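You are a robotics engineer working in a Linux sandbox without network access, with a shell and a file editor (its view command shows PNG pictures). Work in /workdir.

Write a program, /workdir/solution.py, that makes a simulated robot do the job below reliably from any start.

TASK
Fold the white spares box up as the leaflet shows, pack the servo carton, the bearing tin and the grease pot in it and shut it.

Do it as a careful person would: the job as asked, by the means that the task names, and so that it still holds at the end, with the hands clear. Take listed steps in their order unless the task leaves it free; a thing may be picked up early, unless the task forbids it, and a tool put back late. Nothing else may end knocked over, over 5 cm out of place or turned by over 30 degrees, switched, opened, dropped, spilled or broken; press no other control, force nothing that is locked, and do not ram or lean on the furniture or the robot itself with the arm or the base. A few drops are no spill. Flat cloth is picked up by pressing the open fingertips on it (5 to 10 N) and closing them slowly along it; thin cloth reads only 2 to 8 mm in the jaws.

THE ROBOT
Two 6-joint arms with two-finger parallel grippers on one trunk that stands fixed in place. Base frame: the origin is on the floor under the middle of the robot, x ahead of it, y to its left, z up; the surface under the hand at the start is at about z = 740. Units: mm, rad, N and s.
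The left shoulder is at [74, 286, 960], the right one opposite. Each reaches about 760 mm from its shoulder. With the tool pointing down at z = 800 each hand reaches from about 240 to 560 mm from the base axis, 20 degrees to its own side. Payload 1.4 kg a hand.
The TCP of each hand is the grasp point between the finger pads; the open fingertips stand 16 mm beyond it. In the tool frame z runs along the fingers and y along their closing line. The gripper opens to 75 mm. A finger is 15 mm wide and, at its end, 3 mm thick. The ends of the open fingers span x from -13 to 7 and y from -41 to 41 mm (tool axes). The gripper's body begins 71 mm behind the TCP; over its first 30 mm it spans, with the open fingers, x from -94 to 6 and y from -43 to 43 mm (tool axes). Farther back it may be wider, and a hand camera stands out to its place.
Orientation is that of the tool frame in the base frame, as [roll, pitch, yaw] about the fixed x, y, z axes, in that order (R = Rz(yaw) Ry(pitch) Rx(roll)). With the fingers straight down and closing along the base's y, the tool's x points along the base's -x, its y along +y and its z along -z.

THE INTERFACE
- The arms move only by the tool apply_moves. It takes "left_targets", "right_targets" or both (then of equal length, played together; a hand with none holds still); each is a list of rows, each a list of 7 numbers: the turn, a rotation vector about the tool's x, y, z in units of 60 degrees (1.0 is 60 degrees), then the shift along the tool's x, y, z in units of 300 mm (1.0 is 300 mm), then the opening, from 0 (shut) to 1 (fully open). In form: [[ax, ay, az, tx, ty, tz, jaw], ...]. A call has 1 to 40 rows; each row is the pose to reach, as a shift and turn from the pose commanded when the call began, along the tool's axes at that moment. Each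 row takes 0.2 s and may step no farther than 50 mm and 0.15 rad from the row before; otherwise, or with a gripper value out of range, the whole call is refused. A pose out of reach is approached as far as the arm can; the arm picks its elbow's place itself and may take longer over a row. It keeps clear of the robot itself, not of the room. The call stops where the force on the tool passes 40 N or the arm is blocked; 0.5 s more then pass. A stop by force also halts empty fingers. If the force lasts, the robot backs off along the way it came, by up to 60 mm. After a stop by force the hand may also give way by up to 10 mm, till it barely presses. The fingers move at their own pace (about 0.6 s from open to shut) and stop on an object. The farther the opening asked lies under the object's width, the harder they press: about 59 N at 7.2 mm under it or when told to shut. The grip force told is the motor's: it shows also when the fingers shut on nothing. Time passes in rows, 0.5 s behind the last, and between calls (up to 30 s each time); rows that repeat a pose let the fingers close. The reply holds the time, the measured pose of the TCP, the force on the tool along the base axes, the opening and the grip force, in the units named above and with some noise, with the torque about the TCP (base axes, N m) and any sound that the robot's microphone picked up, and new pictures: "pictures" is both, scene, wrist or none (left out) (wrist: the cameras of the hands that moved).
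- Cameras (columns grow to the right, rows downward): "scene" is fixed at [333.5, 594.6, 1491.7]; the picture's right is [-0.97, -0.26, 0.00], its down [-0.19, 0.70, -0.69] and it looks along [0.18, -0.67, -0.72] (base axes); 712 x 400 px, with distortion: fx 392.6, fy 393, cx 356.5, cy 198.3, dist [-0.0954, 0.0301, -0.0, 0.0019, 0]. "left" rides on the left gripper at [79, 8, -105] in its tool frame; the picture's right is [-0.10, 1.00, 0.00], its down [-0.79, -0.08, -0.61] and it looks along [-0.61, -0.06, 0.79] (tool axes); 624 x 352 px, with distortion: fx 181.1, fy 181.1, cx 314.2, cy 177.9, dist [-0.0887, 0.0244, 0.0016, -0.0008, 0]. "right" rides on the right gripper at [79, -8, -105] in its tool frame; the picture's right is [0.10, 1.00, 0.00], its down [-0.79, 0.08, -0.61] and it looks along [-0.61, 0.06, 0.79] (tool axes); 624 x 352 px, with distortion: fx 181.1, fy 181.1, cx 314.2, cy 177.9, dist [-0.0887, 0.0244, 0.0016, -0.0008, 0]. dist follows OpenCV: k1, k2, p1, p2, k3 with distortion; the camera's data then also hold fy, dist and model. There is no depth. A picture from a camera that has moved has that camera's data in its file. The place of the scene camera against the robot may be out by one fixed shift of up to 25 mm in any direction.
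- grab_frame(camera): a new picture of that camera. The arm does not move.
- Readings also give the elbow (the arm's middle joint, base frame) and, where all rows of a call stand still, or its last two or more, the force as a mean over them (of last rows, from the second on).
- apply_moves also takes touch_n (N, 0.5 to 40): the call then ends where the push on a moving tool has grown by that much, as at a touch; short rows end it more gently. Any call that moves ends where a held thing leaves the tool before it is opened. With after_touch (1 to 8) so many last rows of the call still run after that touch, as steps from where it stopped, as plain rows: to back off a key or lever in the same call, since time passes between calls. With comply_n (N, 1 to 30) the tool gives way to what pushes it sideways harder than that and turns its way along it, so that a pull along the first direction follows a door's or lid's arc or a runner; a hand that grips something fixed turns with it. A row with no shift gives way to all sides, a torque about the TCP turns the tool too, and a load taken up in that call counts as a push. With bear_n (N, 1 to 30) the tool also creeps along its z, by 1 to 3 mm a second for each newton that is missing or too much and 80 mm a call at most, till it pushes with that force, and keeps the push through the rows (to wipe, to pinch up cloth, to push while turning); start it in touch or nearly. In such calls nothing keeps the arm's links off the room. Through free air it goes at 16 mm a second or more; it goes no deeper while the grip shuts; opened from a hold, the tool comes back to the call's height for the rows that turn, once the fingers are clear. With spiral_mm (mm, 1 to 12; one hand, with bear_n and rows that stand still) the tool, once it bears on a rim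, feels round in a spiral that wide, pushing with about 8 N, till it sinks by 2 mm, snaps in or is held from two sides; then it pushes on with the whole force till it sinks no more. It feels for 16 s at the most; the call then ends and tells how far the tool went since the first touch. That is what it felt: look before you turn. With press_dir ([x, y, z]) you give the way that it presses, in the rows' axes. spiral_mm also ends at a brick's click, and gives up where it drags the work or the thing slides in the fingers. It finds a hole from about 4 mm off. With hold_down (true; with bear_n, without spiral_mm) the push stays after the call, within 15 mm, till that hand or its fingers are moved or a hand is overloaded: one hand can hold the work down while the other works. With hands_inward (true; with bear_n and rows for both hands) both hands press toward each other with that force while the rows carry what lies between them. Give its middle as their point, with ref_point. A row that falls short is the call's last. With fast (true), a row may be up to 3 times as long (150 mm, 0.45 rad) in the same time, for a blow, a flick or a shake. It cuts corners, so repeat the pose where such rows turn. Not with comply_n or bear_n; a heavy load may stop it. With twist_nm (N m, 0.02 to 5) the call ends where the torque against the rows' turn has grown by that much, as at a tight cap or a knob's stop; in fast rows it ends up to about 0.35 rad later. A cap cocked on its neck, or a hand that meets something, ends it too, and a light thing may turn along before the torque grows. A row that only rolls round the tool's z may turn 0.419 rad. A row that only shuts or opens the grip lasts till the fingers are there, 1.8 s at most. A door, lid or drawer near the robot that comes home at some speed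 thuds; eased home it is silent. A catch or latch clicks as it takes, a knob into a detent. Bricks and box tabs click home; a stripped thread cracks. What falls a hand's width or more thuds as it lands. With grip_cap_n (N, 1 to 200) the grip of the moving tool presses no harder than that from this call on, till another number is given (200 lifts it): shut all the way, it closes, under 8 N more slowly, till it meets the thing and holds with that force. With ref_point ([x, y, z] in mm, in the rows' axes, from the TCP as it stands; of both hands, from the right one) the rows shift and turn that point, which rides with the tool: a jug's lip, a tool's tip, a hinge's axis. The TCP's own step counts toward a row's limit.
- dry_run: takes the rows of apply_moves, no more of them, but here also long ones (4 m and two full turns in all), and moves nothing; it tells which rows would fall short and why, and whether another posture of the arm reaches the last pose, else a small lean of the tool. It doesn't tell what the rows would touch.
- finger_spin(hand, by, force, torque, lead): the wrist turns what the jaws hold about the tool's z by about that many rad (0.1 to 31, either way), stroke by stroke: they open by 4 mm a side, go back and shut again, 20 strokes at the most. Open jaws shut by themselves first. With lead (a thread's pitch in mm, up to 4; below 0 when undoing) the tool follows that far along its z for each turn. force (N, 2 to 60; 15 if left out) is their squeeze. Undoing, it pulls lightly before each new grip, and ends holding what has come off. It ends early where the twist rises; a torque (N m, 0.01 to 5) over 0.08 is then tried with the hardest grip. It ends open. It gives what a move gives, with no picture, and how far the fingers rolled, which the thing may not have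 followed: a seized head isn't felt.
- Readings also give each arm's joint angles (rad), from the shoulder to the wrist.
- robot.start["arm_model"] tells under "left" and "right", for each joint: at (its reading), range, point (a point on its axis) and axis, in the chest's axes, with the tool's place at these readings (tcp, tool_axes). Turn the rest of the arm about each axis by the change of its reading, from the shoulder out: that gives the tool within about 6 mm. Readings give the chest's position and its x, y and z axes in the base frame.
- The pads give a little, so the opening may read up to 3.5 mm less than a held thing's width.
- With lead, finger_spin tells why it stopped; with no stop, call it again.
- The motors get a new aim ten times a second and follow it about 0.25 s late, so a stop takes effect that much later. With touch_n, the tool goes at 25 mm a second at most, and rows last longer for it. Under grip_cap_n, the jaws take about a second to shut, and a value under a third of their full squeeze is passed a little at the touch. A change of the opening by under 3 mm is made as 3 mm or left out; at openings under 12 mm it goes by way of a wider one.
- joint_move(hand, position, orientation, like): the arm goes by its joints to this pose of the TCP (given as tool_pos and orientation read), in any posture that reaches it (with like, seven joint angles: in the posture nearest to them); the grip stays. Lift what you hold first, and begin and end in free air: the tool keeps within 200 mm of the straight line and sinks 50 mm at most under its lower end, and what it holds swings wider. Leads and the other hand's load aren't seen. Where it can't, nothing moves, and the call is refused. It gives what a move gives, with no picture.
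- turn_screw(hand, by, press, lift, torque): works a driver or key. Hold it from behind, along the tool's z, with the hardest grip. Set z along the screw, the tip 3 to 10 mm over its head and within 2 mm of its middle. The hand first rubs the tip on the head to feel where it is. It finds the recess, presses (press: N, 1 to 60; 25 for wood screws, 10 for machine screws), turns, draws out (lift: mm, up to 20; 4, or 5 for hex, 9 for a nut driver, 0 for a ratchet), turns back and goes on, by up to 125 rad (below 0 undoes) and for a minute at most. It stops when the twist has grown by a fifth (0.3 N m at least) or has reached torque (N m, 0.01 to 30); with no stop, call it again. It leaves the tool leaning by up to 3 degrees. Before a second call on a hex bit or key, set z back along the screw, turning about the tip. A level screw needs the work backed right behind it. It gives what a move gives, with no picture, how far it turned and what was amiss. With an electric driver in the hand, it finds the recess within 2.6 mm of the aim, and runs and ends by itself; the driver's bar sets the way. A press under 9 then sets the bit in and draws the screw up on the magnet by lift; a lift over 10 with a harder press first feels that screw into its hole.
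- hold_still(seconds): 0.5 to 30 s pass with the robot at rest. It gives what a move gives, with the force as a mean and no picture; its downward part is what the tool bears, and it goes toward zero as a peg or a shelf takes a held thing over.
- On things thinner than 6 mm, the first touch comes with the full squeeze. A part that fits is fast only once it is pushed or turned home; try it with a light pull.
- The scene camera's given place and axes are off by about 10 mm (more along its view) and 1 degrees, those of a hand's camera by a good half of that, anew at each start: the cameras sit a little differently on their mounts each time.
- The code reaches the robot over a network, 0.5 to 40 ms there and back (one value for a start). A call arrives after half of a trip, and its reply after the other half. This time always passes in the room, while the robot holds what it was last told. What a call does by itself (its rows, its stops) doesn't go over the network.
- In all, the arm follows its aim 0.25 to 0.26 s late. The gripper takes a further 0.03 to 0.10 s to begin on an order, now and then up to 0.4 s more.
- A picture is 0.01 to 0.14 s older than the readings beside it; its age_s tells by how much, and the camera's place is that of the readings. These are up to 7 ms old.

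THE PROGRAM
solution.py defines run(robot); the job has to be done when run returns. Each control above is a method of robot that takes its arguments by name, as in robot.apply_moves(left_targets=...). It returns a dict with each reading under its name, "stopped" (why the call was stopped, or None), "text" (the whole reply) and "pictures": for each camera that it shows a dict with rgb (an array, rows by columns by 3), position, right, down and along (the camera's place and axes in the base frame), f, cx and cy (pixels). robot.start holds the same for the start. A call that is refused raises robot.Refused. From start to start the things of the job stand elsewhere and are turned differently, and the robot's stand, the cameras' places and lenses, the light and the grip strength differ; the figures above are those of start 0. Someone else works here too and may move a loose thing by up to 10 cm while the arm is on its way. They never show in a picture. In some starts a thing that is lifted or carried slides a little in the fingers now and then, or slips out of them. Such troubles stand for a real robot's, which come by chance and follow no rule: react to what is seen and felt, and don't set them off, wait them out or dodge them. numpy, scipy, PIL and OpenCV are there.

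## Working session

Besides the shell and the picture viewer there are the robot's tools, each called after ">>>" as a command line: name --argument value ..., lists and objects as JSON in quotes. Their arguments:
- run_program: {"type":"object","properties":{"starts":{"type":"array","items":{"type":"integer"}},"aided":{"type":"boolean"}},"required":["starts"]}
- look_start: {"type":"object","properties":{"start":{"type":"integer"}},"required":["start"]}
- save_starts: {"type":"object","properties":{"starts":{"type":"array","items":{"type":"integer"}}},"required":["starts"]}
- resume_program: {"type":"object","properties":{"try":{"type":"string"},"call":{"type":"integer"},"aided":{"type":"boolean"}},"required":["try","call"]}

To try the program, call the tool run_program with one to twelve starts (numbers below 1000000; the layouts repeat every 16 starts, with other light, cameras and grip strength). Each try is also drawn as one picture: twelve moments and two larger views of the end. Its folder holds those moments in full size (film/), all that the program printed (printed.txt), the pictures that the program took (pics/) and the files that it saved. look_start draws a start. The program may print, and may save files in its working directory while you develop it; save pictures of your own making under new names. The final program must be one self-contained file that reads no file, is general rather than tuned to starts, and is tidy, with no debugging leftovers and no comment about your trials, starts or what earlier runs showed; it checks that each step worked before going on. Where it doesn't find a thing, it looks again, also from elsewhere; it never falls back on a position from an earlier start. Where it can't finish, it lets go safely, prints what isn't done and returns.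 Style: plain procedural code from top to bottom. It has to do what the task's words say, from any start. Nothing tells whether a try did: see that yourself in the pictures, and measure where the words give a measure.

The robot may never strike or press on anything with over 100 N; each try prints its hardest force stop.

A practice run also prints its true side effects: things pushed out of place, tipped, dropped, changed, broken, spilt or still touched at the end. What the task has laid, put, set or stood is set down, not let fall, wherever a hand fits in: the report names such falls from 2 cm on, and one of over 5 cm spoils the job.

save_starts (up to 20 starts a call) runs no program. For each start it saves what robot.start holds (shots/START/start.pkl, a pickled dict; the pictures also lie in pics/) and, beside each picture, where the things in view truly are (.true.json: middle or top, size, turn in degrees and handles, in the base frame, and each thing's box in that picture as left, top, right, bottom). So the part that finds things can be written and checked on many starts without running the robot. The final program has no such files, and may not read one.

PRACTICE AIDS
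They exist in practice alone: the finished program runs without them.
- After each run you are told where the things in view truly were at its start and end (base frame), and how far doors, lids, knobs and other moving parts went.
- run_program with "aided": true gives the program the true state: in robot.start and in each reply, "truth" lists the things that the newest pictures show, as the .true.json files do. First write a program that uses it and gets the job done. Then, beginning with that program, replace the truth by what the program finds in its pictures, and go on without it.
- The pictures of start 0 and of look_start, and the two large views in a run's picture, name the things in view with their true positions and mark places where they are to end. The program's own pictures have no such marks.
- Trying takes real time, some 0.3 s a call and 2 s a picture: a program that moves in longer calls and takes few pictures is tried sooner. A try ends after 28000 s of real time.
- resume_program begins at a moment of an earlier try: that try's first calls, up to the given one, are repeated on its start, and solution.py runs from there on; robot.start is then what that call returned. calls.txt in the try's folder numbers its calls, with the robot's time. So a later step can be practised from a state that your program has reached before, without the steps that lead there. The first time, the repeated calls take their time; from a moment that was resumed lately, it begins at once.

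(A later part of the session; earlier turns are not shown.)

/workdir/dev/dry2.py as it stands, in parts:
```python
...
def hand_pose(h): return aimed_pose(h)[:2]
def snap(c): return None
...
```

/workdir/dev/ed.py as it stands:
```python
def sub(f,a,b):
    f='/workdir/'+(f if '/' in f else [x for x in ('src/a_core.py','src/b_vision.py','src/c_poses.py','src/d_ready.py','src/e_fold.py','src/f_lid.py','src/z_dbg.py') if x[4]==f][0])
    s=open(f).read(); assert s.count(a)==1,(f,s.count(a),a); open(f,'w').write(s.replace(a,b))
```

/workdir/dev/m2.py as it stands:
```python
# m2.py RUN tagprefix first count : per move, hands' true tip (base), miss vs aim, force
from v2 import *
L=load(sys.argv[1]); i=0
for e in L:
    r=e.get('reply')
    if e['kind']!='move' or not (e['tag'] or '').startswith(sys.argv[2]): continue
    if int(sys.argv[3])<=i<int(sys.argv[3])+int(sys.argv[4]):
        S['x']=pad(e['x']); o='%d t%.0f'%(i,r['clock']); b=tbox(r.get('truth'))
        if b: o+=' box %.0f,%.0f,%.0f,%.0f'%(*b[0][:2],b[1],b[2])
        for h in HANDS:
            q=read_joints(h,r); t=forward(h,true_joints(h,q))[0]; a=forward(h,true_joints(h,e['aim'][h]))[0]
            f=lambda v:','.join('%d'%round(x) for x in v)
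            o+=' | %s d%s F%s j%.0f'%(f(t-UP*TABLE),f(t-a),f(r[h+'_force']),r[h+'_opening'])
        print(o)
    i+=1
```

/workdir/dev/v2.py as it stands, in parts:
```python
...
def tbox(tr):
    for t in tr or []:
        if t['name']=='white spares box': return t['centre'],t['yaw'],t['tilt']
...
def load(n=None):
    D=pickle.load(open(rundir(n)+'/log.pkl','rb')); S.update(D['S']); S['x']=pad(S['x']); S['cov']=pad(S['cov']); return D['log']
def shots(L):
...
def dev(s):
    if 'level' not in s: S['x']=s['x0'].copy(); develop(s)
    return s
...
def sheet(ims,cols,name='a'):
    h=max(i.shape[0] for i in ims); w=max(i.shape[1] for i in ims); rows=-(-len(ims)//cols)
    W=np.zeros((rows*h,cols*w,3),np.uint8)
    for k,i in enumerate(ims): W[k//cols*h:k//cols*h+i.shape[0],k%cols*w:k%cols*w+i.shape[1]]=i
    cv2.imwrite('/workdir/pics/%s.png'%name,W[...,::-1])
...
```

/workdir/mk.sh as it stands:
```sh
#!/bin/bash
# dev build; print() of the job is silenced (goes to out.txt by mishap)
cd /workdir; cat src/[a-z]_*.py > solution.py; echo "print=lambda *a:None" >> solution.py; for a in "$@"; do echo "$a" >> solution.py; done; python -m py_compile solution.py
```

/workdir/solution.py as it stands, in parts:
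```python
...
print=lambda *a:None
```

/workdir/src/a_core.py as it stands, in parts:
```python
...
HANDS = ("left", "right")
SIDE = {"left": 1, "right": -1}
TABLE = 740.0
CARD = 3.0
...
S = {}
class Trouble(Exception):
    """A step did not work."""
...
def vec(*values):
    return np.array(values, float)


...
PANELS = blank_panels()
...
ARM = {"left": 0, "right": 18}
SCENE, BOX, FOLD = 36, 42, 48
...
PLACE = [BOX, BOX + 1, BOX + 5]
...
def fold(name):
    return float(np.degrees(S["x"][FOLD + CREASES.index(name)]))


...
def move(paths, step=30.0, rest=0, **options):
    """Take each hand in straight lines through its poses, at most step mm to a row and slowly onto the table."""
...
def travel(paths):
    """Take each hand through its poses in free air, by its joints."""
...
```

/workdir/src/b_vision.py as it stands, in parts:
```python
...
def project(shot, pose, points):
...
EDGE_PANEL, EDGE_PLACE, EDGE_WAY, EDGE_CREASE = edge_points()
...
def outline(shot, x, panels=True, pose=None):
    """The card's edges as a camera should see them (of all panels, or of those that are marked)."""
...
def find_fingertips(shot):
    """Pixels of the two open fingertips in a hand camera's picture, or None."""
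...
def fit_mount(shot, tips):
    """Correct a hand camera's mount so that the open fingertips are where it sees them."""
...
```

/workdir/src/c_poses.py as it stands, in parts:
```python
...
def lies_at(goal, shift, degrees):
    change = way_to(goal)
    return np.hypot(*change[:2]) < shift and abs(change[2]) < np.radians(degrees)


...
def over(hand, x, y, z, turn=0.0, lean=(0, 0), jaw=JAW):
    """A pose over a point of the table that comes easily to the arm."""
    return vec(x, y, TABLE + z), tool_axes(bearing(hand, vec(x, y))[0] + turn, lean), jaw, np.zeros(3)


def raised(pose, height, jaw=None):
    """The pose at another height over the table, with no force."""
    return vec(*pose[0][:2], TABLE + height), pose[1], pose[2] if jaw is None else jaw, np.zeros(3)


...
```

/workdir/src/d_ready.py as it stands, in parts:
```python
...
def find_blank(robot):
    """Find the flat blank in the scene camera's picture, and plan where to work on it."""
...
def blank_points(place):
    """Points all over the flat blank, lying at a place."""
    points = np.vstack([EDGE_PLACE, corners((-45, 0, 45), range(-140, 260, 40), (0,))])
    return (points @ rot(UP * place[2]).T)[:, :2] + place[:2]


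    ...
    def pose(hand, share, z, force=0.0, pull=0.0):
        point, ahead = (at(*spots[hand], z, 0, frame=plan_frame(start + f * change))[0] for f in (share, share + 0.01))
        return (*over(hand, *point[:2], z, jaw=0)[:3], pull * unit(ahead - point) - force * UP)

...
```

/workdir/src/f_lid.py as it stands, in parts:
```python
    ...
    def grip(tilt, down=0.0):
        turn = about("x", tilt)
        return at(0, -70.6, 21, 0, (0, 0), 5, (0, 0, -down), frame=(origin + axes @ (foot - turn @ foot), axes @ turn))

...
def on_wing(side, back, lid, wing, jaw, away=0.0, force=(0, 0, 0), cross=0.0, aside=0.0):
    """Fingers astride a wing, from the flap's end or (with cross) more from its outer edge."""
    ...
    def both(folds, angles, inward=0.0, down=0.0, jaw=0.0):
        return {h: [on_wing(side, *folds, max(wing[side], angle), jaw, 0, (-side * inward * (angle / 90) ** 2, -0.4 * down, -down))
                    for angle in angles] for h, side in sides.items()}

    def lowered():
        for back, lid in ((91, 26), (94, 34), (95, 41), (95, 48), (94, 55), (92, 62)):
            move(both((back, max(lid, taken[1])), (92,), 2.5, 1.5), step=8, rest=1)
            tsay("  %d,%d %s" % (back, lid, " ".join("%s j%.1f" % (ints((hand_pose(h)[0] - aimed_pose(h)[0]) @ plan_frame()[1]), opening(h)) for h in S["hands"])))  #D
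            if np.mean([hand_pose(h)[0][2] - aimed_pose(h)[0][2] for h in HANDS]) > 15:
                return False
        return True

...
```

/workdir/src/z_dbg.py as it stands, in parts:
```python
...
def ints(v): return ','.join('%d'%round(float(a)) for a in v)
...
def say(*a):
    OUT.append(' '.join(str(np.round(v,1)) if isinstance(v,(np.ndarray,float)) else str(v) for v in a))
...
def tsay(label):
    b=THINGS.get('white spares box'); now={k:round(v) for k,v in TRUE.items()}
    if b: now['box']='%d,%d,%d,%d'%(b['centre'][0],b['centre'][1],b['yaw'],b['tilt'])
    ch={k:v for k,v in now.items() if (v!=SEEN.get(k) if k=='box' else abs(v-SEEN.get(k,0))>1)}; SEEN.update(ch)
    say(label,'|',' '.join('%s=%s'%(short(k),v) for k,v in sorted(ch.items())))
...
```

```bash
cd /workdir/dev; sed -n '400,490p' ../src/b_vision.py; python m2.py 67_start28 "fold up side wall 1" 0 8; python m2.py 67_start28 "fold in the ears -1" 0 3; head -8 ../runs/067_start28/out.txt
```

```text
    if name == "bearing tin":
        return (red - green > 0.55) & (red - green > 2 * (green - blue))
    if name == "grease pot":
        return (green - blue > 0.6) & (green - blue > 2.5 * (red - green))
    return (blue - red > 0.17) & (blue - green > 0.04)


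def part_corners(name, place):
    length, width, low, high = PARTS[name]
    if length > width:
        shape = corners((-length / 2, length / 2), (-width / 2, width / 2), (low, high))
    else:
        shape = np.array([(*way2(angle) * width / 2, z) for angle in range(0, 360, 15) for z in (low, high)])
    return shape @ rot(UP * place[2]).T + vec(*place[:2], TABLE)


def find_part(shot, name):
    """Fit a part's outline to the patches of its colour: (x, y, yaw) and the misfit in mm, or None."""
    pose, best = camera_pose(shot, S["x"]), None
    colour = (part_colour(shot, name) & (shot["robot"] == 0)).astype(np.uint8)
    _, labels, stats, middles = cv2.connectedComponentsWithStats(cv2.morphologyEx(colour, cv2.MORPH_CLOSE, np.ones((9, 9))))
    ways = np.array([way2(angle) for angle in range(0, 360, 12)])
    grid = corners(np.arange(150, 720, 8), np.arange(-480, 480, 8), (TABLE + 15,))
    grid = grid[in_front(pose, grid)]
    spots, hidden = project(shot, pose, grid), cv2.dilate(np.pad(shot["robot"][1:-1, 1:-1], 1, constant_values=1), np.ones((5, 5)))
    for label in 1 + np.argsort(-stats[1:, cv2.CC_STAT_AREA])[:4]:
        pixels = np.argwhere((labels == label) & (colour > 0))[:, ::-1]
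        near = np.linalg.norm(spots - middles[label], axis=1)
        if len(pixels) < 30 or near.min() > 10:
            continue
        tips = pixels[np.argmax(pixels @ ways.T, 0)]
        clear, guess = hidden[tips[:, 1], tips[:, 0]] == 0, grid[np.argmin(near)]
        if clear.sum() < 18:
            continue
        scale = np.linalg.norm(guess - pose[0]) / shot["f"]

        def misfit(place):
            return ((project(shot, pose, part_corners(name, place)) @ ways.T).max(0) - (tips * ways).sum(1) - 0.5)[clear] * scale

        for yaw in np.arange(4 if PARTS[name][0] > PARTS[name][1] else 1) * np.pi / 4:
            found = least_squares(misfit, vec(*guess[:2], yaw), loss="soft_l1", x_scale=(1, 1, 0.03), max_nfev=25)
            error = np.abs(found.fun).mean()
            if error < 5.5 and (best is None or error < best[1]):
                best = (found.x, error)
    return best


def find_fingertips(shot):
    """Pixels of the two open fingertips in a hand camera's picture, or None."""
    place, axes = S["mount"][shot["camera"]]
    red, tips = shot["smooth"][..., 0], []
    for side in (-1, 1):
        u, v = np.round(project(shot, (place, axes), vec(4.5, side * 38.5, 0))).astype(int)
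        patch = cv2.resize(red[v - 22:v + 38, u - 24:u + 24], None, fx=4, fy=4, interpolation=cv2.INTER_LINEAR)
        dark, light = np.percentile(patch[-40:], 12), np.percentile(patch[:80], 30)
        if light < 1.6 * dark:
            return None
        _, labels, stats, _ = cv2.connectedComponentsWithStats((patch < (dark + light) / 2).astype(np.uint8))
        if len(stats) < 2:
            return None
        rows, columns = np.nonzero(labels == 1 + np.argmax(stats[1:, cv2.CC_STAT_AREA]))
        end = columns[rows < rows.min() + 8]
        if rows.min() < 8 or np.ptp(end) > 36:
            return None
        tips.append(((end.mean() + 0.5) / 4 - 0.5 + u - 24, rows.min() / 4 - 0.5 + v - 22))
    return np.array(tips)


def fit_mount(shot, tips):
    """Correct a hand camera's mount so that the open fingertips are where it sees them."""
    hand = shot["camera"]
    k, (place, axes) = ARM[hand] + 12, S["mount"][hand]
    ends = np.array([vec(4.5, side * (shot["jaws"][hand] / 2 + 1.2), 0) for side in (-1, 1)])

    def seen(x):
        return project(shot, (place + x[k:k + 3], rot(x[k + 3:k + 6]) @ axes), ends).ravel()

    prior, x, cov = S["x"], S["x"].copy(), S["cov"]
    for _ in range(3):
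        jac = np.zeros((4, STATES))
        for i in range(k, k + 6):
            jac[:, i] = (seen(x + 1e-4 * np.eye(STATES)[i]) - seen(x)) / 1e-4
        gain = cov @ jac.T @ np.linalg.inv(jac @ cov @ jac.T + np.diag([0.3, 0.6, 0.3, 0.6]) ** 2)
        x = prior + gain @ (tips.ravel() - seen(x) + jac @ (x - prior))
    S["x"], S["cov"] = x, cov - gain @ jac @ cov
0 t110 box 382,46,16,0 | 504,62,77 d-1,0,2 F-2,1,0 j75 | 402,-203,128 d2,-2,-2 F3,0,0 j75
1 t113 box 382,46,16,0 | 505,61,15 d0,-1,14 F-3,3,22 j75 | 401,-203,128 d2,-2,-2 F2,1,-1 j75
2 t115 box 385,46,16,0 | 498,59,15 d-2,-2,14 F-1,0,23 j56 | 401,-203,128 d2,-2,-2 F2,0,0 j75
3 t116 box 385,46,16,0 | 497,59,14 d-3,-1,12 F-1,1,27 j56 | 401,-203,128 d2,-2,-2 F2,0,0 j75
4 t117 box 385,46,16,0 | 498,59,14 d-3,-1,12 F-2,2,27 j54 | 401,-203,128 d1,-2,-2 F2,1,0 j75
5 t120 box 387,46,16,0 | 488,51,22 d-4,-7,3 F-2,-2,16 j28 | 401,-203,128 d1,-2,-2 F2,1,0 j75
6 t122 box 388,46,16,0 | 505,55,42 d13,-3,23 F-2,1,5 j74 | 401,-203,128 d1,-2,-2 F3,0,0 j75
7 t123 box 385,47,16,0 | 490,59,74 d-2,1,-1 F0,0,-2 j75 | 401,-203,128 d1,-2,-2 F2,0,0 j75
0 t311 box 378,60,16,0 | 369,85,84 d1,-1,-1 F-2,2,0 j0 | 396,-189,129 d-1,-1,-1 F2,2,1 j75
1 t314 box 380,55,16,0 | 368,82,12 d0,-5,8 F0,1,18 j0 | 395,-189,128 d-1,-1,-2 F2,1,0 j75
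2 t318 box 380,55,16,0 | 368,82,12 d0,-5,8 F1,1,18 j0 | 322,-86,84 d-1,-1,-1 F2,1,0 j53
  measure s True False 296 314 433,115,-4
plan 285,616 ['385,30,20', '396,30,20', '385,-60,0', '367,0,-90']
  measure l True True 256 267 446,112,-4
  measure r True True 254 278 446,119,-4
  measure l False False 172 182 452,109,-4
  measure r False False 183 195 454,112,-4
gauge 16,-9,0 at 454,112,-4
  seen grease pot 482,-135 err -11,-4  e1.0
```

```bash
cd /workdir/dev; cat > ft.py <<'E'
from v2 import *
ims=[]
for d in sorted(glob.glob('/workdir/runs/06[67]_*')):
    L=load(os.path.basename(d).lstrip('0')); SS=shots(L); o=os.path.basename(d)[2:]; xe=S['x'].copy()
    for s in SS[:2]:
        dev(s); h=s['camera']; t=find_fingertips(s); k=ARM[h]+12
        nom=project(s,S['mount'][h],np.array([vec(4.5,side*38.7,0) for side in (-1,1)]))
        o+=' | %s %s m%s'%(h[0],'None' if t is None else np.round((t-nom).ravel(),1),np.round(xe[k:k+3]).astype(int))
        if d[-2:] in sys.argv[1:] and h=='left':
            im=cv2.resize(s['rgb'],None,fx=5,fy=5,interpolation=cv2.INTER_CUBIC); im=(255*(im/255.)**.7).astype(np.uint8)
            for p in t: cv2.circle(im,tuple(np.round((p+.5)*5).astype(int)),3,(255,0,0),-1)
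            c=nom.mean(0).astype(int); ims.append(im[(c[1]-22)*5:(c[1]+30)*5,(c[0]-70)*5:(c[0]+70)*5])
    print(o)
sheet(ims,2)
E
python ft.py 23 28 24 30
```

```text
6_start10 | l [-0.1 -1.8  6.  -2.2] m[-4 -3  7] | r [-9.9 -4.2 -8.2 -5.1] m[-3  7  0]
6_start13 | l [3.4 4.3 2.9 5.1] m[ 4 -2  0] | r [-3.4 -3.7  7.6 -3.1] m[-8  1 11]
6_start15 | l [ -5.1   5.6 -12.3   5.4] m[ 8  8 -8] | r [ -4.    7.  -10.3   6.9] m[12  5 -6]
6_start2 | l [ 6.2 -4.3  0.4 -3.2] m[  3  -3 -11] | r [-4.9  4.   3.4  4.9] m[-3  2 10]
6_start3 | l [ 0.2 -0.2 -0.1 -0. ] m[ 0 -1 -2] | r [ -3.7  -6.2 -12.5  -7.1] m[  4   6 -16]
6_start4 | l [ 3.1  6.3 -1.4  6.4] m[ 9  0 -3] | r [-10.3   6.5  -1.1   7.8] m[-2  4 12]
6_start5 | l [ 8.2 -6.6  8.8 -6.8] m[-3 -7 -4] | r [-5.7 -2.2  4.6 -1.5] m[-8  2 10]
6_start9 | l None m[ 0 -1 -4] | r [1.9 3.4 4.6 3. ] m[ 1 -2  4]
7_start16 | l [ 5.9 -1.6  6.5 -1.6] m[ 0 -5 -1] | r [-5.8  6.2 -0.6  6.9] m[1 2 8]
7_start17 | l [-0.1  1.2  2.5 -1.8] m[-1  0  4] | r [ 4.8 -0.6  0.5 -1.3] m[ 3 -3 -6]
7_start18 | l [-9.6  4.   0.   2.9] m[-5  3 12] | r [8.1 7.1 1.4 6.9] m[11 -4 -6]
7_start19 | l [-9.3  1.2 -6.8  0.9] m[-2  5  3] | r [-4.5 -1.6  6.2 -1.4] m[-8  0 11]
7_start22 | l [-10.9   2.7  -2.9   1.9] m[-4  4 10] | r [-0.5 -0.   3.5 -0.1] m[-4  2  3]
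7_start23 | l [  0.4   6.8  22.9 -14.3] m[-17  -6  22] | r [5.5 2.6 4.4 3.1] m[ 2 -4 -1]
7_start24 | l [-0.   0.5 -1.7  1.3] m[ 2  2 -3] | r [ 1.8 -1.3  4.7 -2.1] m[-3 -2  2]
7_start26 | l [ 0.6  3.7 -3.   3.5] m[ 6  2 -4] | r [ 4.1 -2.3  4.9 -3.3] m[-2 -3 -1]
7_start27 | l [ 2.9 -7.6 -7.  -7.2] m[  3   1 -18] | r [-5.8  3.6 -3.5  3.9] m[2 1 4]
7_start28 | l [ 5.2  2.3 20.  -1.7] m[-8 -8 16] | r [-0.5 -3.4 -1.7 -4. ] m[ 0 -1 -3]
7_start30 | l [ 4.1 -1.1  2.2 -0.9] m[ 2 -3 -4] | r [ 2.3 -1.1  6.  -1.4] m[-3 -2  3]
7_start31 | l [-3.8  0.6 -3.7  0.4] m[1 3 0] | r [ 4.5 -9.5 -0.8 -8.4] m[ -1   0 -12]
```

View /workdir/pics/a.png

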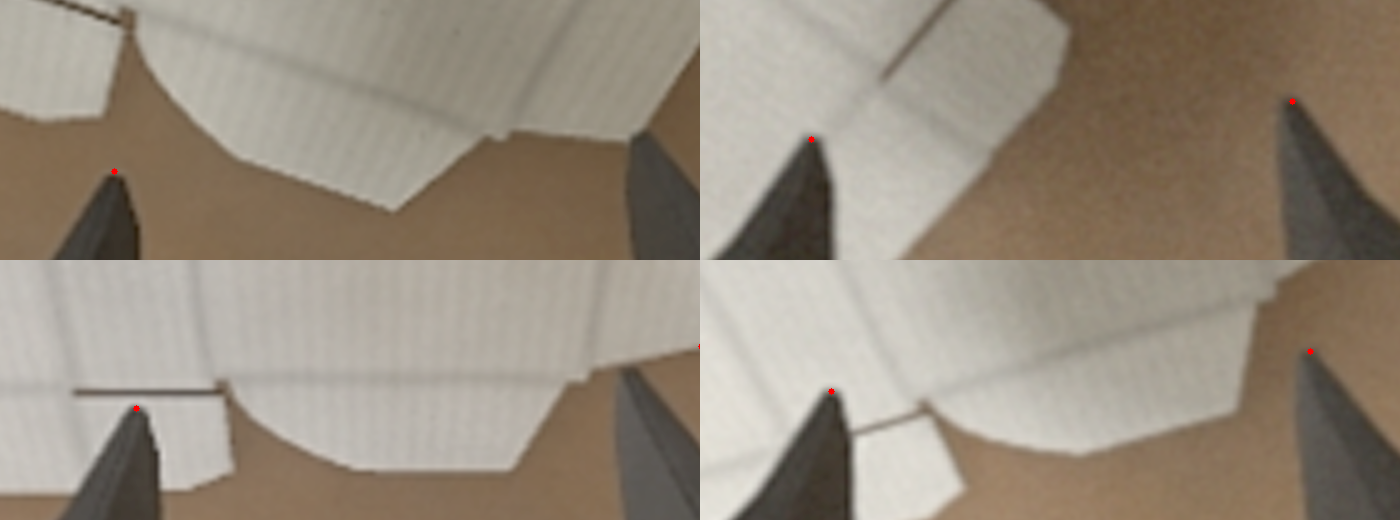

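```bash
cd /workdir/dev; cat > ft2.py <<'E'
from v2 import *
import inspect
src=open('/workdir/src/b_vision.py').read(); f=src[src.index('def find_fingertips'):src.index('def fit_mount')]
V={}
for n,(a,b) in {'old':('',''),'k1':('shot["smooth"][..., 0], []','shot["smooth"] @ np.float32([2, 0, -1]), []'),'k.6':('shot["smooth"][..., 0], []','shot["smooth"] @ np.float32([1.6, 0, -.6]), []')}.items():
    g=dict(globals()); exec(f.replace(a,b) if a else f,g); V[n]=g['find_fingertips']
tot={n:np.zeros(3,int) for n in V}; bias={n:[] for n in V}
for d in sorted(glob.glob('/workdir/runs/06[67]_*')):
    L=load(os.path.basename(d).lstrip('0')); SS=[s for s in shots(L) if s['camera']!='scene' and s['jaws'][s['camera']]>74 and s['tag'] in('find','drag','clear')]; o=os.path.basename(d)[2:]
    for s in SS: s['smooth']=cv2.GaussianBlur(s['rgb'].astype(np.float32),(0,0),.7)
    for h in HANDS:
        R={n:[V[n](s) for s in SS if s['camera']==h] for n in V}
        ref=np.median([t for t in R['old'] if t is not None],0)
        for n in V:
            ok=[t for t in R[n] if t is not None]; m=np.median(ok,0); bias[n].append((m-ref).ravel())
            c=[len(R[n]),len(R[n])-len(ok),sum(np.abs(t-m).max()>1.2 for t in ok)]; tot[n]+=c
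            if n=='k1': o+=' %s %s sd%.2f'%(h[0],c,np.median(np.abs(np.array(ok)-m).max((1,2))))
    print(o)
for n in V: print(n,tot[n],np.round(np.mean(bias[n],0),2).tolist())
E
python ft2.py | tail -12
```

```text
7_start19 l [10, 0, np.int64(0)] sd0.25 r [15, 0, np.int64(0)] sd0.25
7_start22 l [11, 0, np.int64(1)] sd0.25 r [18, 1, np.int64(1)] sd0.25
7_start23 l [8, 0, np.int64(1)] sd0.25 r [12, 2, np.int64(0)] sd0.25
7_start24 l [9, 0, np.int64(1)] sd0.26 r [19, 1, np.int64(0)] sd0.25
7_start26 l [10, 0, np.int64(1)] sd0.12 r [16, 0, np.int64(0)] sd0.25
7_start27 l [10, 0, np.int64(0)] sd0.25 r [15, 0, np.int64(3)] sd0.25
7_start28 l [6, 0, np.int64(1)] sd0.37 r [10, 0, np.int64(0)] sd0.25
7_start30 l [9, 1, np.int64(0)] sd0.25 r [13, 0, np.int64(0)] sd0.25
7_start31 l [10, 0, np.int64(1)] sd0.25 r [16, 0, np.int64(0)] sd0.13
old [471  13  30] [0.0, 0.0, 0.0, 0.0]
k1 [471  13  24] [-0.02, 0.03, 0.02, 0.05]
k.6 [471  12  26] [-0.01, 0.02, 0.01, 0.03]
```

```bash
cd /workdir/dev; sed -n 1804,1807p ../runs/067_start24/solution.py; sed -n 1561p ../runs/067_start24/solution.py; sed -n '/CK slide the box over/,/CK raise the back/p' ../runs/067_start24/out.txt | cut -c1-140 | head -14; python m2.py 67_start24 "raise the back" 0 7;  python m2.py 67_start27 "raise the front" 0 6; sed -n '/CK fold in the ears -1/,/CK raise the fr/p' ../runs/067_start27/out.txt | cut -c1-140 | head
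```

```text
    if first < 8:
        move({other: [grip(10)], hand: [pose(325, 10)]}, step=10)
    move({hand: [pose(325, 8), pose(250, 8)]}, step=15)
    tsay("  tilted")  #D
    move({hand: [at(-6, y - 22, max(z - 22, 3), 0, (0, 28)), at(-6, y + 2, max(z - 22, 3), 0, (0, 28), 0, (0, 1, 0))]}, step=12)
CK slide the box over 429
  tilted | box=403,-82,-1,8
  miss 0,4,-3 F0,-2,0 j0 | box=400,-83,-1,0 lid=26
  miss 0,4,-1 F0,-1,0 j0 | 
  miss 3,-3,0 F0,0,0 j0 | 
  miss 1,-1,4 F0,-1,-1 j0 | lid=24
  let go | B=33 box=400,-82,-1,0
OBS t736 652/1040 err 0,0,0 T-4 | B=31 box=400,-72,-1,0 lid=10
!! stopped stopped in row 10 (left hand): the force on the tool passed its limit at 40 N (the reading
TROUBLE a move ended early: stopped in row 10 (left hand): the force on the tool passed its limit at 40 N (the reading [('raise_lid', 1806),
OBS t759 679/1069 err 0,0,0 T-5 | 
!! stopped stopped in row 12 (left hand): the force on the tool passed its limit at 40 N (the reading
TROUBLE a move ended early: stopped in row 12 (left hand): the force on the tool passed its limit at 40 N (the reading [('raise_lid', 1806),
OBS t781 701/1062 err 0,0,0 T-6 | 
0 t704 box 402,-66,-1,0 | 406,172,121 d1,2,1 F-3,0,0 j75 | 388,-126,86 d2,3,1 F-2,-1,0 j45
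1 t705 box 402,-66,-1,0 | 406,172,121 d1,2,1 F-2,0,0 j75 | 385,-127,22 d0,2,0 F-1,0,1 j45
2 t707 box 402,-66,-1,0 | 406,172,121 d1,2,1 F-3,0,0 j75 | 384,-128,21 d-2,1,-1 F-1,0,1 j9
3 t709 box 402,-66,-1,0 | 382,278,90 d-2,2,0 F1,0,0 j0 | 384,-128,21 d-2,1,-1 F1,-2,3 j9
4 t711 box 402,-70,-1,9 | 382,268,9 d-2,1,-1 F0,1,1 j0 | 385,-136,22 d-1,-3,0 F4,1,0 j9
5 t713 box 403,-82,-1,8 | 388,201,6 d4,10,-2 F2,6,0 j0 | 385,-144,21 d0,-12,0 F1,-2,2 j9
6 t715 box 401,-87,-1,0 | 384,190,15 d0,6,-3 F0,4,-2 j0 | 383,-147,19 d-3,-17,-2 F-4,-7,6 j9
0 t470 box 415,-40,162,0 | 410,194,127 d0,1,-3 F2,-1,1 j75 | 374,-59,86 d-1,1,1 F-2,-2,0 j0
1 t473 box 415,-39,162,0 | 410,194,127 d0,1,-3 F2,0,0 j75 | 371,-61,-1 d-4,-1,-5 F2,2,15 j0
2 t474 box 415,-39,162,0 | 454,159,70 d-2,1,0 F-4,0,1 j0 | 371,-61,-1 d-4,-1,-5 F2,2,14 j0
3 t477 box 415,-39,162,0 | 446,135,3 d0,7,0 F-2,0,0 j0 | 374,-55,5 d-1,5,1 F-1,0,1 j0
4 t481 box 415,-40,162,0 | 447,134,4 d0,0,0 F0,0,0 j0 | 377,-53,7 d2,3,3 F-1,0,0 j14
5 t483 box 415,-40,162,0 | 447,134,4 d0,0,0 F0,0,0 j0 | 372,-56,124 d-2,0,-1 F0,0,-2 j14
CK fold in the ears -1 295
!! stopped stopped in row 10 (left hand): the force on the tool passed its limit at 40 N (the reading
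TROUBLE a move ended early: stopped in row 10 (left hand): the force on the tool passed its limit at 40 N (the reading [('raise_front', 1561
OBS t489 482/799 err -1,-1,-1 T+6 I-6 FE++6 BE-+6 S++9 | BE-=74 box=413,-45,162,0 I=21 T=5
  miss 4,-9,-4 F0,4,2 j0 | box=413,-44,162,0 F=6 I=38 T=11
  miss 5,-9,-4 F0,3,1 j0 | 
  miss 3,-1,4 F1,1,0 j0 | F=11
  miss 1,3,4 F1,1,1 j0 | F=18 I=44 T=14
  miss -2,4,-1 F1,1,1 j0 | F=35
  miss -5,1,-2 F1,2,0 j0 | F=54 FE+=77 FE-=80 I=48 S+=75 S-=79 T=16
```

```bash
cd /workdir/dev; python m2.py 67_start24 "raise the back" 15 14; grep -h "40 N" ../runs/067_start24/calls.txt | head -3 | cut -c1-300; python - <<'E'
from v2 import *
for r in ('67_start24','67_start27','67_start16','67_start31'):
    L=load(r)
    for e in L:
        p=e.get('reply')
        if p and p.get('stopped') and '40 N' in p['stopped']:
            print(r,e['tag'],p['stopped'][:330],{k:v for k,v in p.items() if 'force' in k and 'grip' not in k}); break
E
```

```text
15 t732 box 400,-72,-1,0 | 384,207,222 d0,0,-3 F0,0,-1 j0 | 387,-130,83 d1,-1,-2 F-1,0,0 j30
16 t734 box 400,-72,-1,0 | 344,270,199 d0,-1,-1 F3,0,1 j75 | 409,-169,135 d3,-1,0 F-1,1,0 j75
17 t740 box 400,-72,-1,0 | 343,270,199 d-1,-1,-1 F2,1,0 j75 | 383,-136,83 d1,0,-2 F1,-1,2 j46
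18 t741 box 400,-72,-1,0 | 343,270,199 d-1,-1,-1 F2,0,-1 j75 | 381,-134,22 d-1,1,0 F0,1,1 j46
19 t743 box 401,-74,-1,0 | 343,270,199 d-1,-1,-1 F2,0,1 j75 | 379,-136,20 d-4,0,-2 F0,0,0 j9
20 t745 box 401,-74,-2,0 | 386,270,90 d1,0,0 F-3,-2,0 j0 | 379,-136,20 d-4,0,-2 F-1,0,0 j9
21 t747 box 401,-74,-2,0 | 382,241,8 d-2,55,0 F1,0,0 j0 | 379,-136,20 d-4,0,-2 F-1,-1,0 j9
22 t752 box 401,-74,-2,0 | 382,241,8 d0,0,0 F0,0,0 j0 | 379,-136,20 d0,0,0 F0,-1,0 j23
23 t753 box 401,-74,-2,0 | 382,241,8 d0,0,0 F0,0,0 j0 | 379,-137,123 d0,-1,-2 F-1,0,-1 j23
24 t754 box 401,-74,-2,0 | 382,240,10 d0,-1,2 F0,0,3 j14 | 379,-137,123 d0,-1,-2 F-1,0,0 j23
25 t756 box 401,-74,-2,0 | 381,239,127 d-1,-2,2 F0,0,-2 j14 | 379,-137,123 d0,-1,-2 F0,0,-1 j23
26 t757 box 401,-74,-2,0 | 348,265,203 d3,0,3 F4,2,1 j75 | 402,-177,132 d-1,-3,-3 F1,0,0 j75
27 t761 box 401,-74,-2,0 | 348,265,203 d3,-1,3 F2,0,0 j75 | 382,-138,85 d-1,0,0 F-1,0,1 j45
28 t762 box 401,-74,-2,0 | 348,265,203 d3,-1,3 F2,1,0 j75 | 380,-137,23 d-3,1,1 F0,0,0 j45
67_start24 raise the back wall stopped in row 10 (left hand): the force on the tool passed its limit at 40 N (the readings are from after the stop); the commanded pose is now the measured one {'left_force': [0.8, 0.5, 0.0], 'right_force': [-0.7, -0.8, -0.1]}
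67_start27 raise the front stopped in row 10 (left hand): the force on the tool passed its limit at 40 N (the readings are from after the stop); the commanded pose is now the measured one {'left_force': [-1.9, -0.1, 0.0], 'right_force': [-0.8, -0.5, 1.3]}
67_start16 fold up side wall 1 stopped in row 11 (left hand): the force on the tool passed its limit at 40 N (the readings are from after the stop); the commanded pose is now the measured one {'left_force': [5.9, -3.0, 2.3], 'right_force': [1.0, 0.0, 0.3]}
67_start31 fold up side wall -1 stopped in row 1 (right hand): the force on the tool passed its limit at 40 N (the readings are from after the stop); the commanded pose is now the measured one {'left_force': [-1.0, 0.5, -0.4], 'right_force': [-1.8, -0.2, 0.7]}
```

```bash
cd /workdir/dev; cat ed.py; cat ../rs.py; python - <<'E'
from v2 import *
for d in sorted(glob.glob('/workdir/runs/067_*')):
    L=load(os.path.basename(d).lstrip('0')); o=os.path.basename(d)[2:]
    for e in L:
        r=e.get('reply')
        if r and e['kind']=='move' and e['tag'] and e['tag'].startswith('raise the') :
            b=tbox(r.get('truth'))
            if b and b[2]>4:
                o+=' tilt%.0f:'%b[2]+','.join('%.0f'%(t['centre'][2]-740) for t in r['truth'] if t['name'].endswith(('box lid','lid flap')))
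    print(o)
E
```

```text
def sub(f,a,b):
    f='/workdir/'+(f if '/' in f else [x for x in ('src/a_core.py','src/b_vision.py','src/c_poses.py','src/d_ready.py','src/e_fold.py','src/f_lid.py','src/z_dbg.py') if x[4]==f][0])
    s=open(f).read(); assert s.count(a)==1,(f,s.count(a),a); open(f,'w').write(s.replace(a,b))
#!/usr/bin/env python3
# rs.py RUN CKNAME ENTRYCODE : append the checkpoint to solution.py; prints try and call for resume_program
import sys,glob,pickle,base64,os
d=glob.glob("/workdir/runs/"+("0"*(3-len(sys.argv[1].split("_")[0])))+sys.argv[1]+("" if "_" in sys.argv[1] else "_*"))[0]
cks=pickle.load(open(d+'/log.pkl','rb'))['ck']; ck=cks[[k for k in cks if k.startswith(sys.argv[2])][-1]]
open('/workdir/solution.py','a').write('\nRESUME=%r\nENTRY=%r\n'%(base64.b64encode(pickle.dumps(ck)),sys.argv[3]))
print('try',os.path.basename(d),'call',ck[0])
7_start16 tilt9:55,42 tilt8:56,41
7_start17 tilt9:55,42 tilt7:55,39
7_start18 tilt9:55,42 tilt7:56,40
7_start19 tilt9:55,42 tilt8:55,40
7_start22 tilt10:57,44 tilt8:57,41
7_start23
7_start24 tilt9:53,41 tilt8:53,39
7_start26 tilt9:55,42 tilt8:55,40
7_start27 tilt9:52,40 tilt7:52,39
7_start28
7_start30 tilt10:58,45 tilt8:59,43
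7_start31 tilt9:56,43 tilt8:55,40
```

```bash
cd /workdir/dev; python - <<'E'
from ed import sub
# fingertips: agreement of two pictures
sub('d','''    tips = find_fingertips(shot) if fresh and shot["camera"] != "scene" else None
    if tips is not None:
        fit_mount(shot, tips)
''','')
sub('d','searching, tips is not None, matches','searching, matches')
sub('d','''def meet_blank():
    """Let both hand cameras find the blank."""
    for higher in (30, 80, 130):
        middle = blank_points(S["x"][PLACE]).mean(0)
        travel({hand: [over(hand, max(middle[0], 350), middle[1] + 150 * SIDE[hand], 130 + higher)] for hand in HANDS})
''','''def hover(aside, height):
    """Hold both hands over the blank, so far to either side of its middle."""
    x, y = blank_points(S["x"][PLACE]).mean(0)
    travel({hand: [over(hand, max(x, 350), y + aside * SIDE[hand], height)] for hand in HANDS})


def learn_mounts():
    """Look past the open fingers till two pictures with different backgrounds agree on where their tips are."""
    seen = {hand: [] for hand in HANDS}
    for aside, height in ((190, 170), (150, 160), (225, 180), (170, 110), (210, 100), (150, 85), (245, 120)):
        hover(aside, height)
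        for shot in [snap(hand) for hand in seen]:
            hand, tips = shot["camera"], find_fingertips(shot)
            if tips is not None:
                same = [other for other in seen[hand] if np.abs(other - tips).max() < 1]
                seen[hand].append(tips)
                if same:
                    fit_mount(shot, (tips + same[0]) / 2)
                    say("  mount", hand, len(seen[hand]), ints(S["x"][ARM[hand] + 12:ARM[hand] + 15]))  #D
                    del seen[hand]
        if not seen:
            return
    raise Trouble("the hand cameras do not show the fingertips")


def meet_blank():
    """Let both hand cameras find the blank."""
    for height in (160, 210, 260):
        hover(150, height)
''')
sub('f','''    find_blank(robot)
    meet_blank()''','''    find_blank(robot)
    learn_mounts()
    meet_blank()''')
# drag: equal forces
sub('d','''    move({hand: [pose(hand, f, CARD - 2, 6, 3.5) for f in (0.03, 0.25, 0.5, 0.75, 1)] for hand in HANDS}, step=14, rest=1)
''','''    low = {hand: hand_pose(hand)[0][2] - TABLE for hand in HANDS}
    move({hand: [pose(hand, f, low[hand], 6, 3.5) for f in (0.03, 0.25, 0.5, 0.75, 1.05)] for hand in HANDS}, step=14, rest=1)
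''')
sub('d','''    for _ in range(5):
        if lies_at(S["blank place"], 14, 4):''','''    for _ in range(10):
        if lies_at(S["blank place"], 14, 4):''')
# scan bias
sub('b','''def outline(shot, x, panels=True, pose=None):
    """The card's edges as a camera should see them (of all panels, or of those that are marked)."""''','''def outline(shot, x, panels=True, pose=None, ignored=()):
    """The card's edges as a camera should see them (of all panels, or of those that are marked), less some creases."""''')
sub('b','''    chosen = np.flatnonzero((cut | (np.abs(x[FOLD + EDGE_CREASE]) > 0.6)) & (np.ones(len(PANELS), bool) & panels)[EDGE_PANEL])
''','''    bent = (np.abs(x[FOLD + EDGE_CREASE]) > 0.6) & ~np.isin(EDGE_CREASE, ignored)
    chosen = np.flatnonzero((cut | bent) & (np.ones(len(PANELS), bool) & panels)[EDGE_PANEL])
''')
sub('b','outline(shot, x, panels, pose), 0, blur)','outline(shot, x, panels, pose, chain), 0, blur)')
sub('f','''        move({other: [grip(10)], hand: [pose(325, 10)]}, step=10)
    move({hand: [pose(325, 8), pose(250, 8)]}, step=15)''','''        move({other: [grip(10)], hand: [pose(325, 18)]}, step=10)
    move({hand: [pose(325, 16), pose(250, 16)]}, step=15)''')
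sub('f','pose(243, 18, 0, 0.6)','pose(243, 20, 0, 0.6)')
sub('f','"raise the back wall", lambda: fold("back") > 32','"raise the back wall", lambda: fold("back") > 27')
E
cat reg.py
```

```text
# reg.py RUNS(comma) tagprefixes(comma) [thr]: refit logged observation pairs; print those with big errors
exec(open('v2.py').read().split("if __name__")[0])
from multiprocessing import Pool
def sh(k): return k.replace(' ear','E').replace('front','F').replace('back','B').replace('side','S').replace('wing','W').replace('inner','I').replace('top','T')
def ends(x):
    f=panel_frames(x); o,A=box_frame(x)
    return np.array([(f[n][0]+f[n][1]@vec(*p,0)-o)@A for n,p in (('inner',(0,-180)),('lid',(0,262)),('flap',(0,306)))])
def one(d):
    L=load(os.path.basename(d).lstrip('0')); SS=shots(L); out=[]; E=[]
    for k,s in enumerate(SS[:-1]):
        if s['camera']=='left' and SS[k+1]['x1'] is not None and SS[k+1]['i']==s['i']+1 and any(s['tag'].startswith(t) for t in sys.argv[2].split(',')):
            pair=[dev(s),dev(SS[k+1])]; S['x'],S['cov']=s['x0'].copy(),s['cov0'].copy(); loosen_box(3,1.5)
            t0=time.time(); x,c,a,b=fit(pair); t0=time.time()-t0
            tr={**tangles(s['truth']),**tangles(SS[k+1]['truth'])}; xt=x.copy()
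            for n,v in tr.items(): xt[FOLD+CREASES.index(n)]=np.radians(v)
            e=np.linalg.norm(ends(x)-ends(xt),axis=1); bad={n:np.degrees(x-xt)[FOLD+CREASES.index(n)] for n in tr}; E.append([*e,max([abs(v) for n,v in bad.items() if n not in('top','inner')]),t0])
            if e.max()>THR or E[-1][3]>THR: out.append('%s %d %s %d/%d e%s %s'%(os.path.basename(d)[1:],k,s['tag'][:14],a,b,np.round(e).astype(int),' '.join('%s%+d(%d)'%(sh(n),v,tr[n]) for n,v in bad.items() if abs(v)>4)))
    return out,E
THR=float(sys.argv[3]) if len(sys.argv)>3 else 8
ds=[d for r in sys.argv[1].split(',') for d in sorted(glob.glob('/workdir/runs/0*%s*'%(r if '_' in r else r+'_')))]
os.environ['OMP_NUM_THREADS']='1'; cv2.setNumThreads(1)
with Pool(2) as P: R=P.map(one,ds,1)
for o,_ in R:
    for l in o: print(l)
E=np.array([e for _,E in R for e in E]); print(len(E),'mean',E.mean(0),'max',E.max(0))
```

```bash
cd /workdir/dev; export OMP_NUM_THREADS=1; time python reg.py 67 'fold up,lift,fold in,raise,crease,press,lay,fold the' 11 | cut -c1-130 | tail -40
```

```text
67_start18 64 fold the flap 659/1087 e[ 5 13 14] T-4(81) lid+5(4)
67_start19 64 raise the back 627/1039 e[ 4 18 25] lid-7(11)
67_start27 64 raise the back 690/1151 e[ 4 16 23] lid-6(9)
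67_start27 72 raise the lid 676/1129 e[ 4 30 30] T-5(81) lid-12(9)
67_start28 29 fold in the ea 530/805 e[2 0 0] I+10(19) T-6(1) BE++68(0)
67_start28 33 fold in the ea 559/942 e[2 0 0] I+16(20) T-12(1) BE++62(0)
67_start28 35 fold in the ea 486/939 e[2 1 1] I+18(20) T-13(1) BE++59(0)
67_start28 37 fold in the ea 499/941 e[1 1 0] I+19(20) T-15(1) BE++58(0)
67_start28 39 fold in the ea 580/941 e[2 1 0] I+20(20) T-16(1) BE++57(0)
67_start28 41 fold in the ea 567/927 e[2 1 0] I+21(20) T-17(1) BE++56(0)
67_start28 43 fold in the ea 563/932 e[2 1 1] I+23(20) T-18(1) BE++56(0)
67_start31 62 lay the lid do 687/1070 e[ 5 10 12] T-4(80) lid+4(3)
215 mean [2.2 1.4 1.5 4.1 1.5] max [ 9.3 29.6 29.7 68.4  7.8]
real	2m44.590s
user	5m16.156s
sys	0m2.782s
```

```bash
cd /workdir/dev; python - <<'E'
from ed import sub
sub('f','''        if lowered():
            break''','''        if globals().get("PICS"): [snap(c) for c in HANDS + ("scene",)]  #D
        if lowered():
            break''')
sub('f','''    move(both((92, 62), (90,), jaw=14), rest=2)
    move({h: [on_wing(side, 92, 62, 90, 14, 22), on_wing(side, 92, 62, 90, 14, 26, aside=28)] for h, side in sides.items()}, step=10)
    tsay("  off")  #D
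    move({h: [raised(on_wing(side, 84, 45, 90, 14, 26, aside=35), 185)] for h, side in sides.items()})
''','''    if globals().get("PICS"): [snap(c) for c in HANDS + ("scene",)]  #D

    # Only the outer fingers go aside, so far that wings which spring out again cannot catch between the jaws.
    move({h: [on_wing(side, 92, 62, 90, jaw, aside=jaw / 2 - 3) for jaw in (12, 24, 36, 48, 60)] for h, side in sides.items()}, rest=2)
    tsay("  open")  #D
    move({h: [on_wing(side, 92, 62, 90, 60, 24, aside=29), on_wing(side, 92, 62, 90, 60, 28, aside=58)] for h, side in sides.items()}, step=10)
    tsay("  off")  #D
    move({h: [raised(on_wing(side, 84, 45, 90, 60, 28, aside=66), 185)] for h, side in sides.items()})
''')
E
sed -n 1,200p dry2.py | head -70; python dry2.py 1 700 250 tuck | tail -20
```

```text
# offline clearance check on src: dry2.py mirror x0 'code'
import sys,pickle,collections,glob
import numpy as np
np.set_printoptions(precision=1,suppress=True,linewidth=170)
import os
def _sub(s):
    for p in filter(None,os.environ.get('SUB','').split(';;')): s=s.replace(*p.split('=>'))
    return s
for f in sorted(glob.glob('/workdir/src/[a-y]_*.py')): exec(compile(_sub(''.join(l if not l.rstrip().endswith('#D') else l[:len(l)-len(l.lstrip())]+'pass\n' for l in open(f))),f.split('/')[-1],'exec'))
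st=pickle.load(open('/workdir/shots/8/start.pkl','rb'))
class R: start=st; Refused=KeyError
begin(R)
nop=lambda *a,**k:None
note=say=tsay=checkpoint=resync=spotted=mishap=gauge=nop
ints=lambda v:''
class DD(dict):
    def __missing__(s,k): return np.zeros(3)
S['reply']=DD(); S['robot'].hold_still=nop
def opening(h):
    f=sys._getframe(1).f_code.co_name
    if f=='carry_part': return PARTS[sys._getframe(1).f_locals['name']][1]
    return {'close_front':9,'crease_top':3,'nip':sys._getframe(1).f_locals.get('length',0)+18,'pinch_front':9,'take_wing':3}.get(f,S['jaw'][h])
def read_joints(h,r=None): return S['aim'][h]
def hand_pose(h): return aimed_pose(h)[:2]
def snap(c): return None
def find_part(s,n): return (S['parts'][n],1)
def measure(s): return True
def observe(): travel({h:[viewpoint(h)] for h in HANDS})
NM=['tip','finger','fback','body','cyl','cam','stick','j5','wrist','fore']; RAD=np.array([4,12,14,18,31,17,7,49,53,40.])
def spheres(h,q,jaw):
    tip,Rm,ax,P=forward(h,q); out=[]
    T=lambda *v:tip+Rm@vec(*v)
    for s in(-1,1):
        out+=[(0,T(0,s*(jaw/2+1),-4)),(1,T(-10,s*(jaw/2+2),-35)),(2,T(-8,s*(jaw/2+8),-70)),(2,T(-45,s*(jaw/2+8),-68)),(2,T(-80,s*(jaw/2+8),-80))]
        out+=[(3,T(x,s*25,-105)) for x in(-12,-44,-76)]
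    out+=[(4,T(-44,0,-z)) for z in(125,155,185)]
    out+=[(5,T(86,8*SIDE[h],-131))]+[(6,T(-44+130*f,8*SIDE[h]*f,-165+34*f)) for f in(.4,.6,.8)]
    out+=[(7,P[4]),(8,P[3]),(8,(P[3]+P[4])/2)]
    e=P[2]; u=unit(P[3]-e); n=np.cross(u,ax[2])
    out+=[(9,P[3]+(e-P[3])*f+n*60*f*.8) for f in(.15,.3,.45,.6)]
    return np.array([k for k,_ in out]),np.array([p for _,p in out])
def beam(h,q,jaw):
    k,p=spheres(h,q,jaw); d=np.hypot(np.maximum(p[:,0]-157,0),np.maximum(p[:,2]-875,0))-RAD[k]; d[(k==9)|(k<4)]=999
    tip,Rm=forward(h,q)[:2]; c=tip+corners((-94,6),(-65,65),(-80,-100))@Rm.T; e=np.maximum(c[:,0]-157,c[:,2]-875).min()
    return (e,h[0]+'box') if e<d.min() else (d.min(),h[0]+NM[k[d.argmin()]])
def plate(frames,name,p):
    o,A=frames[name]; l=(p-o)@A; ol=PANELS[name][3].astype(np.float32)
    d=np.array([max(0,-cv2.pointPolygonTest(ol,(float(a),float(b)),True)) for a,b in l[:,:2]])
    return np.hypot(d,l[:,2])-1.5
REP=collections.OrderedDict(); ROWS=collections.Counter(); XS=[None]
def rec(k,v,w):
    d=REP.setdefault(S.get('tag'),{})
    if k not in d or v<d[k][0]:
        f=sys._getframe(2); ch=[]
        while f and f.f_code.co_name!='<module>':
            if f.f_code.co_name not in('play','move','travel','go','step'): ch.append('%s:%d'%(f.f_code.co_name,f.f_lineno))
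            f=f.f_back
        d[k]=(v,w+('@'+'<'.join(ch[:2]) if k!='far' and v<(45 if k=='arms' else 15) else ''))
_reach=reachable
def reachable(h,p):
    r=_reach(h,p); a=np.degrees(np.linalg.norm(rotvec(r[1]@p[1].T)))
    if a>1 and sys._getframe(1).f_code.co_name!='grasp_for': rec('lean',-a,h[0])
    return r
PAN=True
def play(tracks,**o):
    fr=panel_frames(XS[0] if XS[0] is not None else S['x']); n=max(map(len,tracks.values())); ROWS[S.get('tag')]+=n+2.5
    free=sys._getframe(1).f_code.co_name=='travel'
    for i in range(n):
        for h,t in tracks.items():
            def led(q,f): return forward(h,q+wind_up(h,q,f)*1.07)[:2]
tuck         45s arms=38(C:j5/j5#9/21@tuck_wings:182<chain:131) lean=-9(l@hook:117<lift_by_wing:121)
tuck/obs      4s 
tuck2        43s arms=38(C:j5/j5#3/4@lift_off:92<let_go:98)
tuck2/obs     4s 
```

```bash
cd /workdir; ./mk.sh 'PICS=1'; ./rs.py 67_start17 'pack' 'S["tag"]="shut"; S["place"]=None; tuck_wings(); observe()'
```

```text
try 067_start17 call 544
```

>>> resume_program --try "067_start17" --call 544 --aided true

```text
start 17: the program ran to its end; ended at 976 s after 45 calls; force stops 0; side effects: none; picture: runs/068_start17/film.png
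truly, at the start (base frame, mm): white spares box middle [431.0, 132.0, 741.0], turned 1.0 degrees; servo carton middle [405.0, -156.0, 750.0], turned 145.0 degrees; white spares box inside top [431.0, 134.0, 743.0], turned 1.0 degrees; bearing tin middle [570.0, -155.0, 749.0], turned 97.0 degrees; grease pot middle [615.0, -75.0, 750.0], turned -112.0 degrees; white spares box left side middle [314.0, 129.0, 741.0], turned to -0.0 degrees (shut 90.0, open 0.0); white spares box left back ear middle [311.0, 228.0, 741.0], turned to 0.0 degrees (shut 90.0, open 0.0); white spares box back wall middle [428.0, 232.0, 741.0], turned to -0.0 degrees (shut 90.0, open 0.0); white spares box left front ear middle [316.0, 29.0, 741.0], turned to -0.0 degrees (shut 90.0, open 0.0); white spares box front wall middle [433.0, 32.0, 741.0], turned to -0.0 degrees (shut 90.0, open 0.0); white spares box left lid wing middle [319.0, 327.0, 741.0], turned to 0.0 degrees (shut 90.0, open 0.0); white spares box inner wall middle [435.0, -25.0, 741.0], turned to -0.0 degrees (shut 90.0, open 0.0); white spares box wall top middle [434.0, 3.0, 741.0], turned to -0.0 degrees (shut 90.0, open 0.0); white spares box lid middle [426.0, 326.0, 741.0], turned to -0.0 degrees (shut 90.0, open 0.0); white spares box right side middle [548.0, 135.0, 741.0], turned to 0.0 degrees (shut 90.0, open 0.0); white spares box right back ear middle [545.0, 234.0, 741.0], turned to 0.0 degrees (shut 90.0, open 0.0)
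truly, at the end (base frame, mm): white spares box middle [444.0, 9.0, 741.0], turned -89.0 degrees; bearing tin middle [462.0, 42.0, 752.0], turned 80.0 degrees; grease pot middle [417.0, 1.0, 753.0], turned -134.0 degrees; white spares box right lid wing middle [451.0, -79.0, 816.0], turned to 86.7 degrees (shut 90.0, open 0.0); white spares box left lid wing middle [448.0, 98.0, 816.0], turned to 86.7 degrees (shut 90.0, open 0.0); white spares box right side middle [446.0, -83.0, 767.0], turned to 88.8 degrees (shut 90.0, open 0.0); white spares box left side middle [442.0, 101.0, 767.0], turned to 88.8 degrees (shut 90.0, open 0.0); white spares box lid middle [463.0, 10.0, 830.0], turned to 59.9 degrees (shut 90.0, open 0.0); white spares box lid flap middle [397.0, 8.0, 848.0], turned to 101.3 degrees (shut 90.0, open 0.0); white spares box back wall middle [520.0, 11.0, 767.0], turned to 87.0 degrees (shut 90.0, open 0.0); white spares box wall top middle [373.0, 8.0, 793.0], turned to 82.2 degrees (shut 90.0, open 0.0); white spares box inner wall middle [377.0, 8.0, 768.0], turned to 96.9 degrees (shut 90.0, open 0.0); white spares box front wall middle [370.0, 8.0, 767.0], turned to 89.5 degrees (shut 90.0, open 0.0); leaflet middle [835.0, 208.0, 873.0], turned -87.0 degrees
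truly, parts that move: white spares box left side turns from 90 (shut) to 0 (open) degrees: -0 at the start, -0 to 137.3 on the way, 88.8 at the end; white spares box left back ear turns from 90 (shut) to 0 (open) degrees: 0 at the start, -5.5 to 172 on the way, 99.4 at the end; white spares box back wall turns from 90 (shut) to 0 (open) degrees: -0 at the start, -0.5 to 88 on the way, 87 at the end; white spares box left front ear turns from 90 (shut) to 0 (open) degrees: -0 at the start, -5.6 to 145 on the way, 89.6 at the end; white spares box front wall turns from 90 (shut) to 0 (open) degrees: -0 at the start, -0.5 to 90.5 on the way, 89.5 at the end; white spares box left lid wing turns from 90 (shut) to 0 (open) degrees: 0 at the start, -0.5 to 92.2 on the way, 86.7 at the end; white spares box inner wall turns from 90 (shut) to 0 (open) degrees: -0 at the start, -0.3 to 107.8 on the way, 96.9 at the end; white spares box wall top turns from 90 (shut) to 0 (open) degrees: -0 at the start, -0.1 to 98.2 on the way, 82.2 at the end
```

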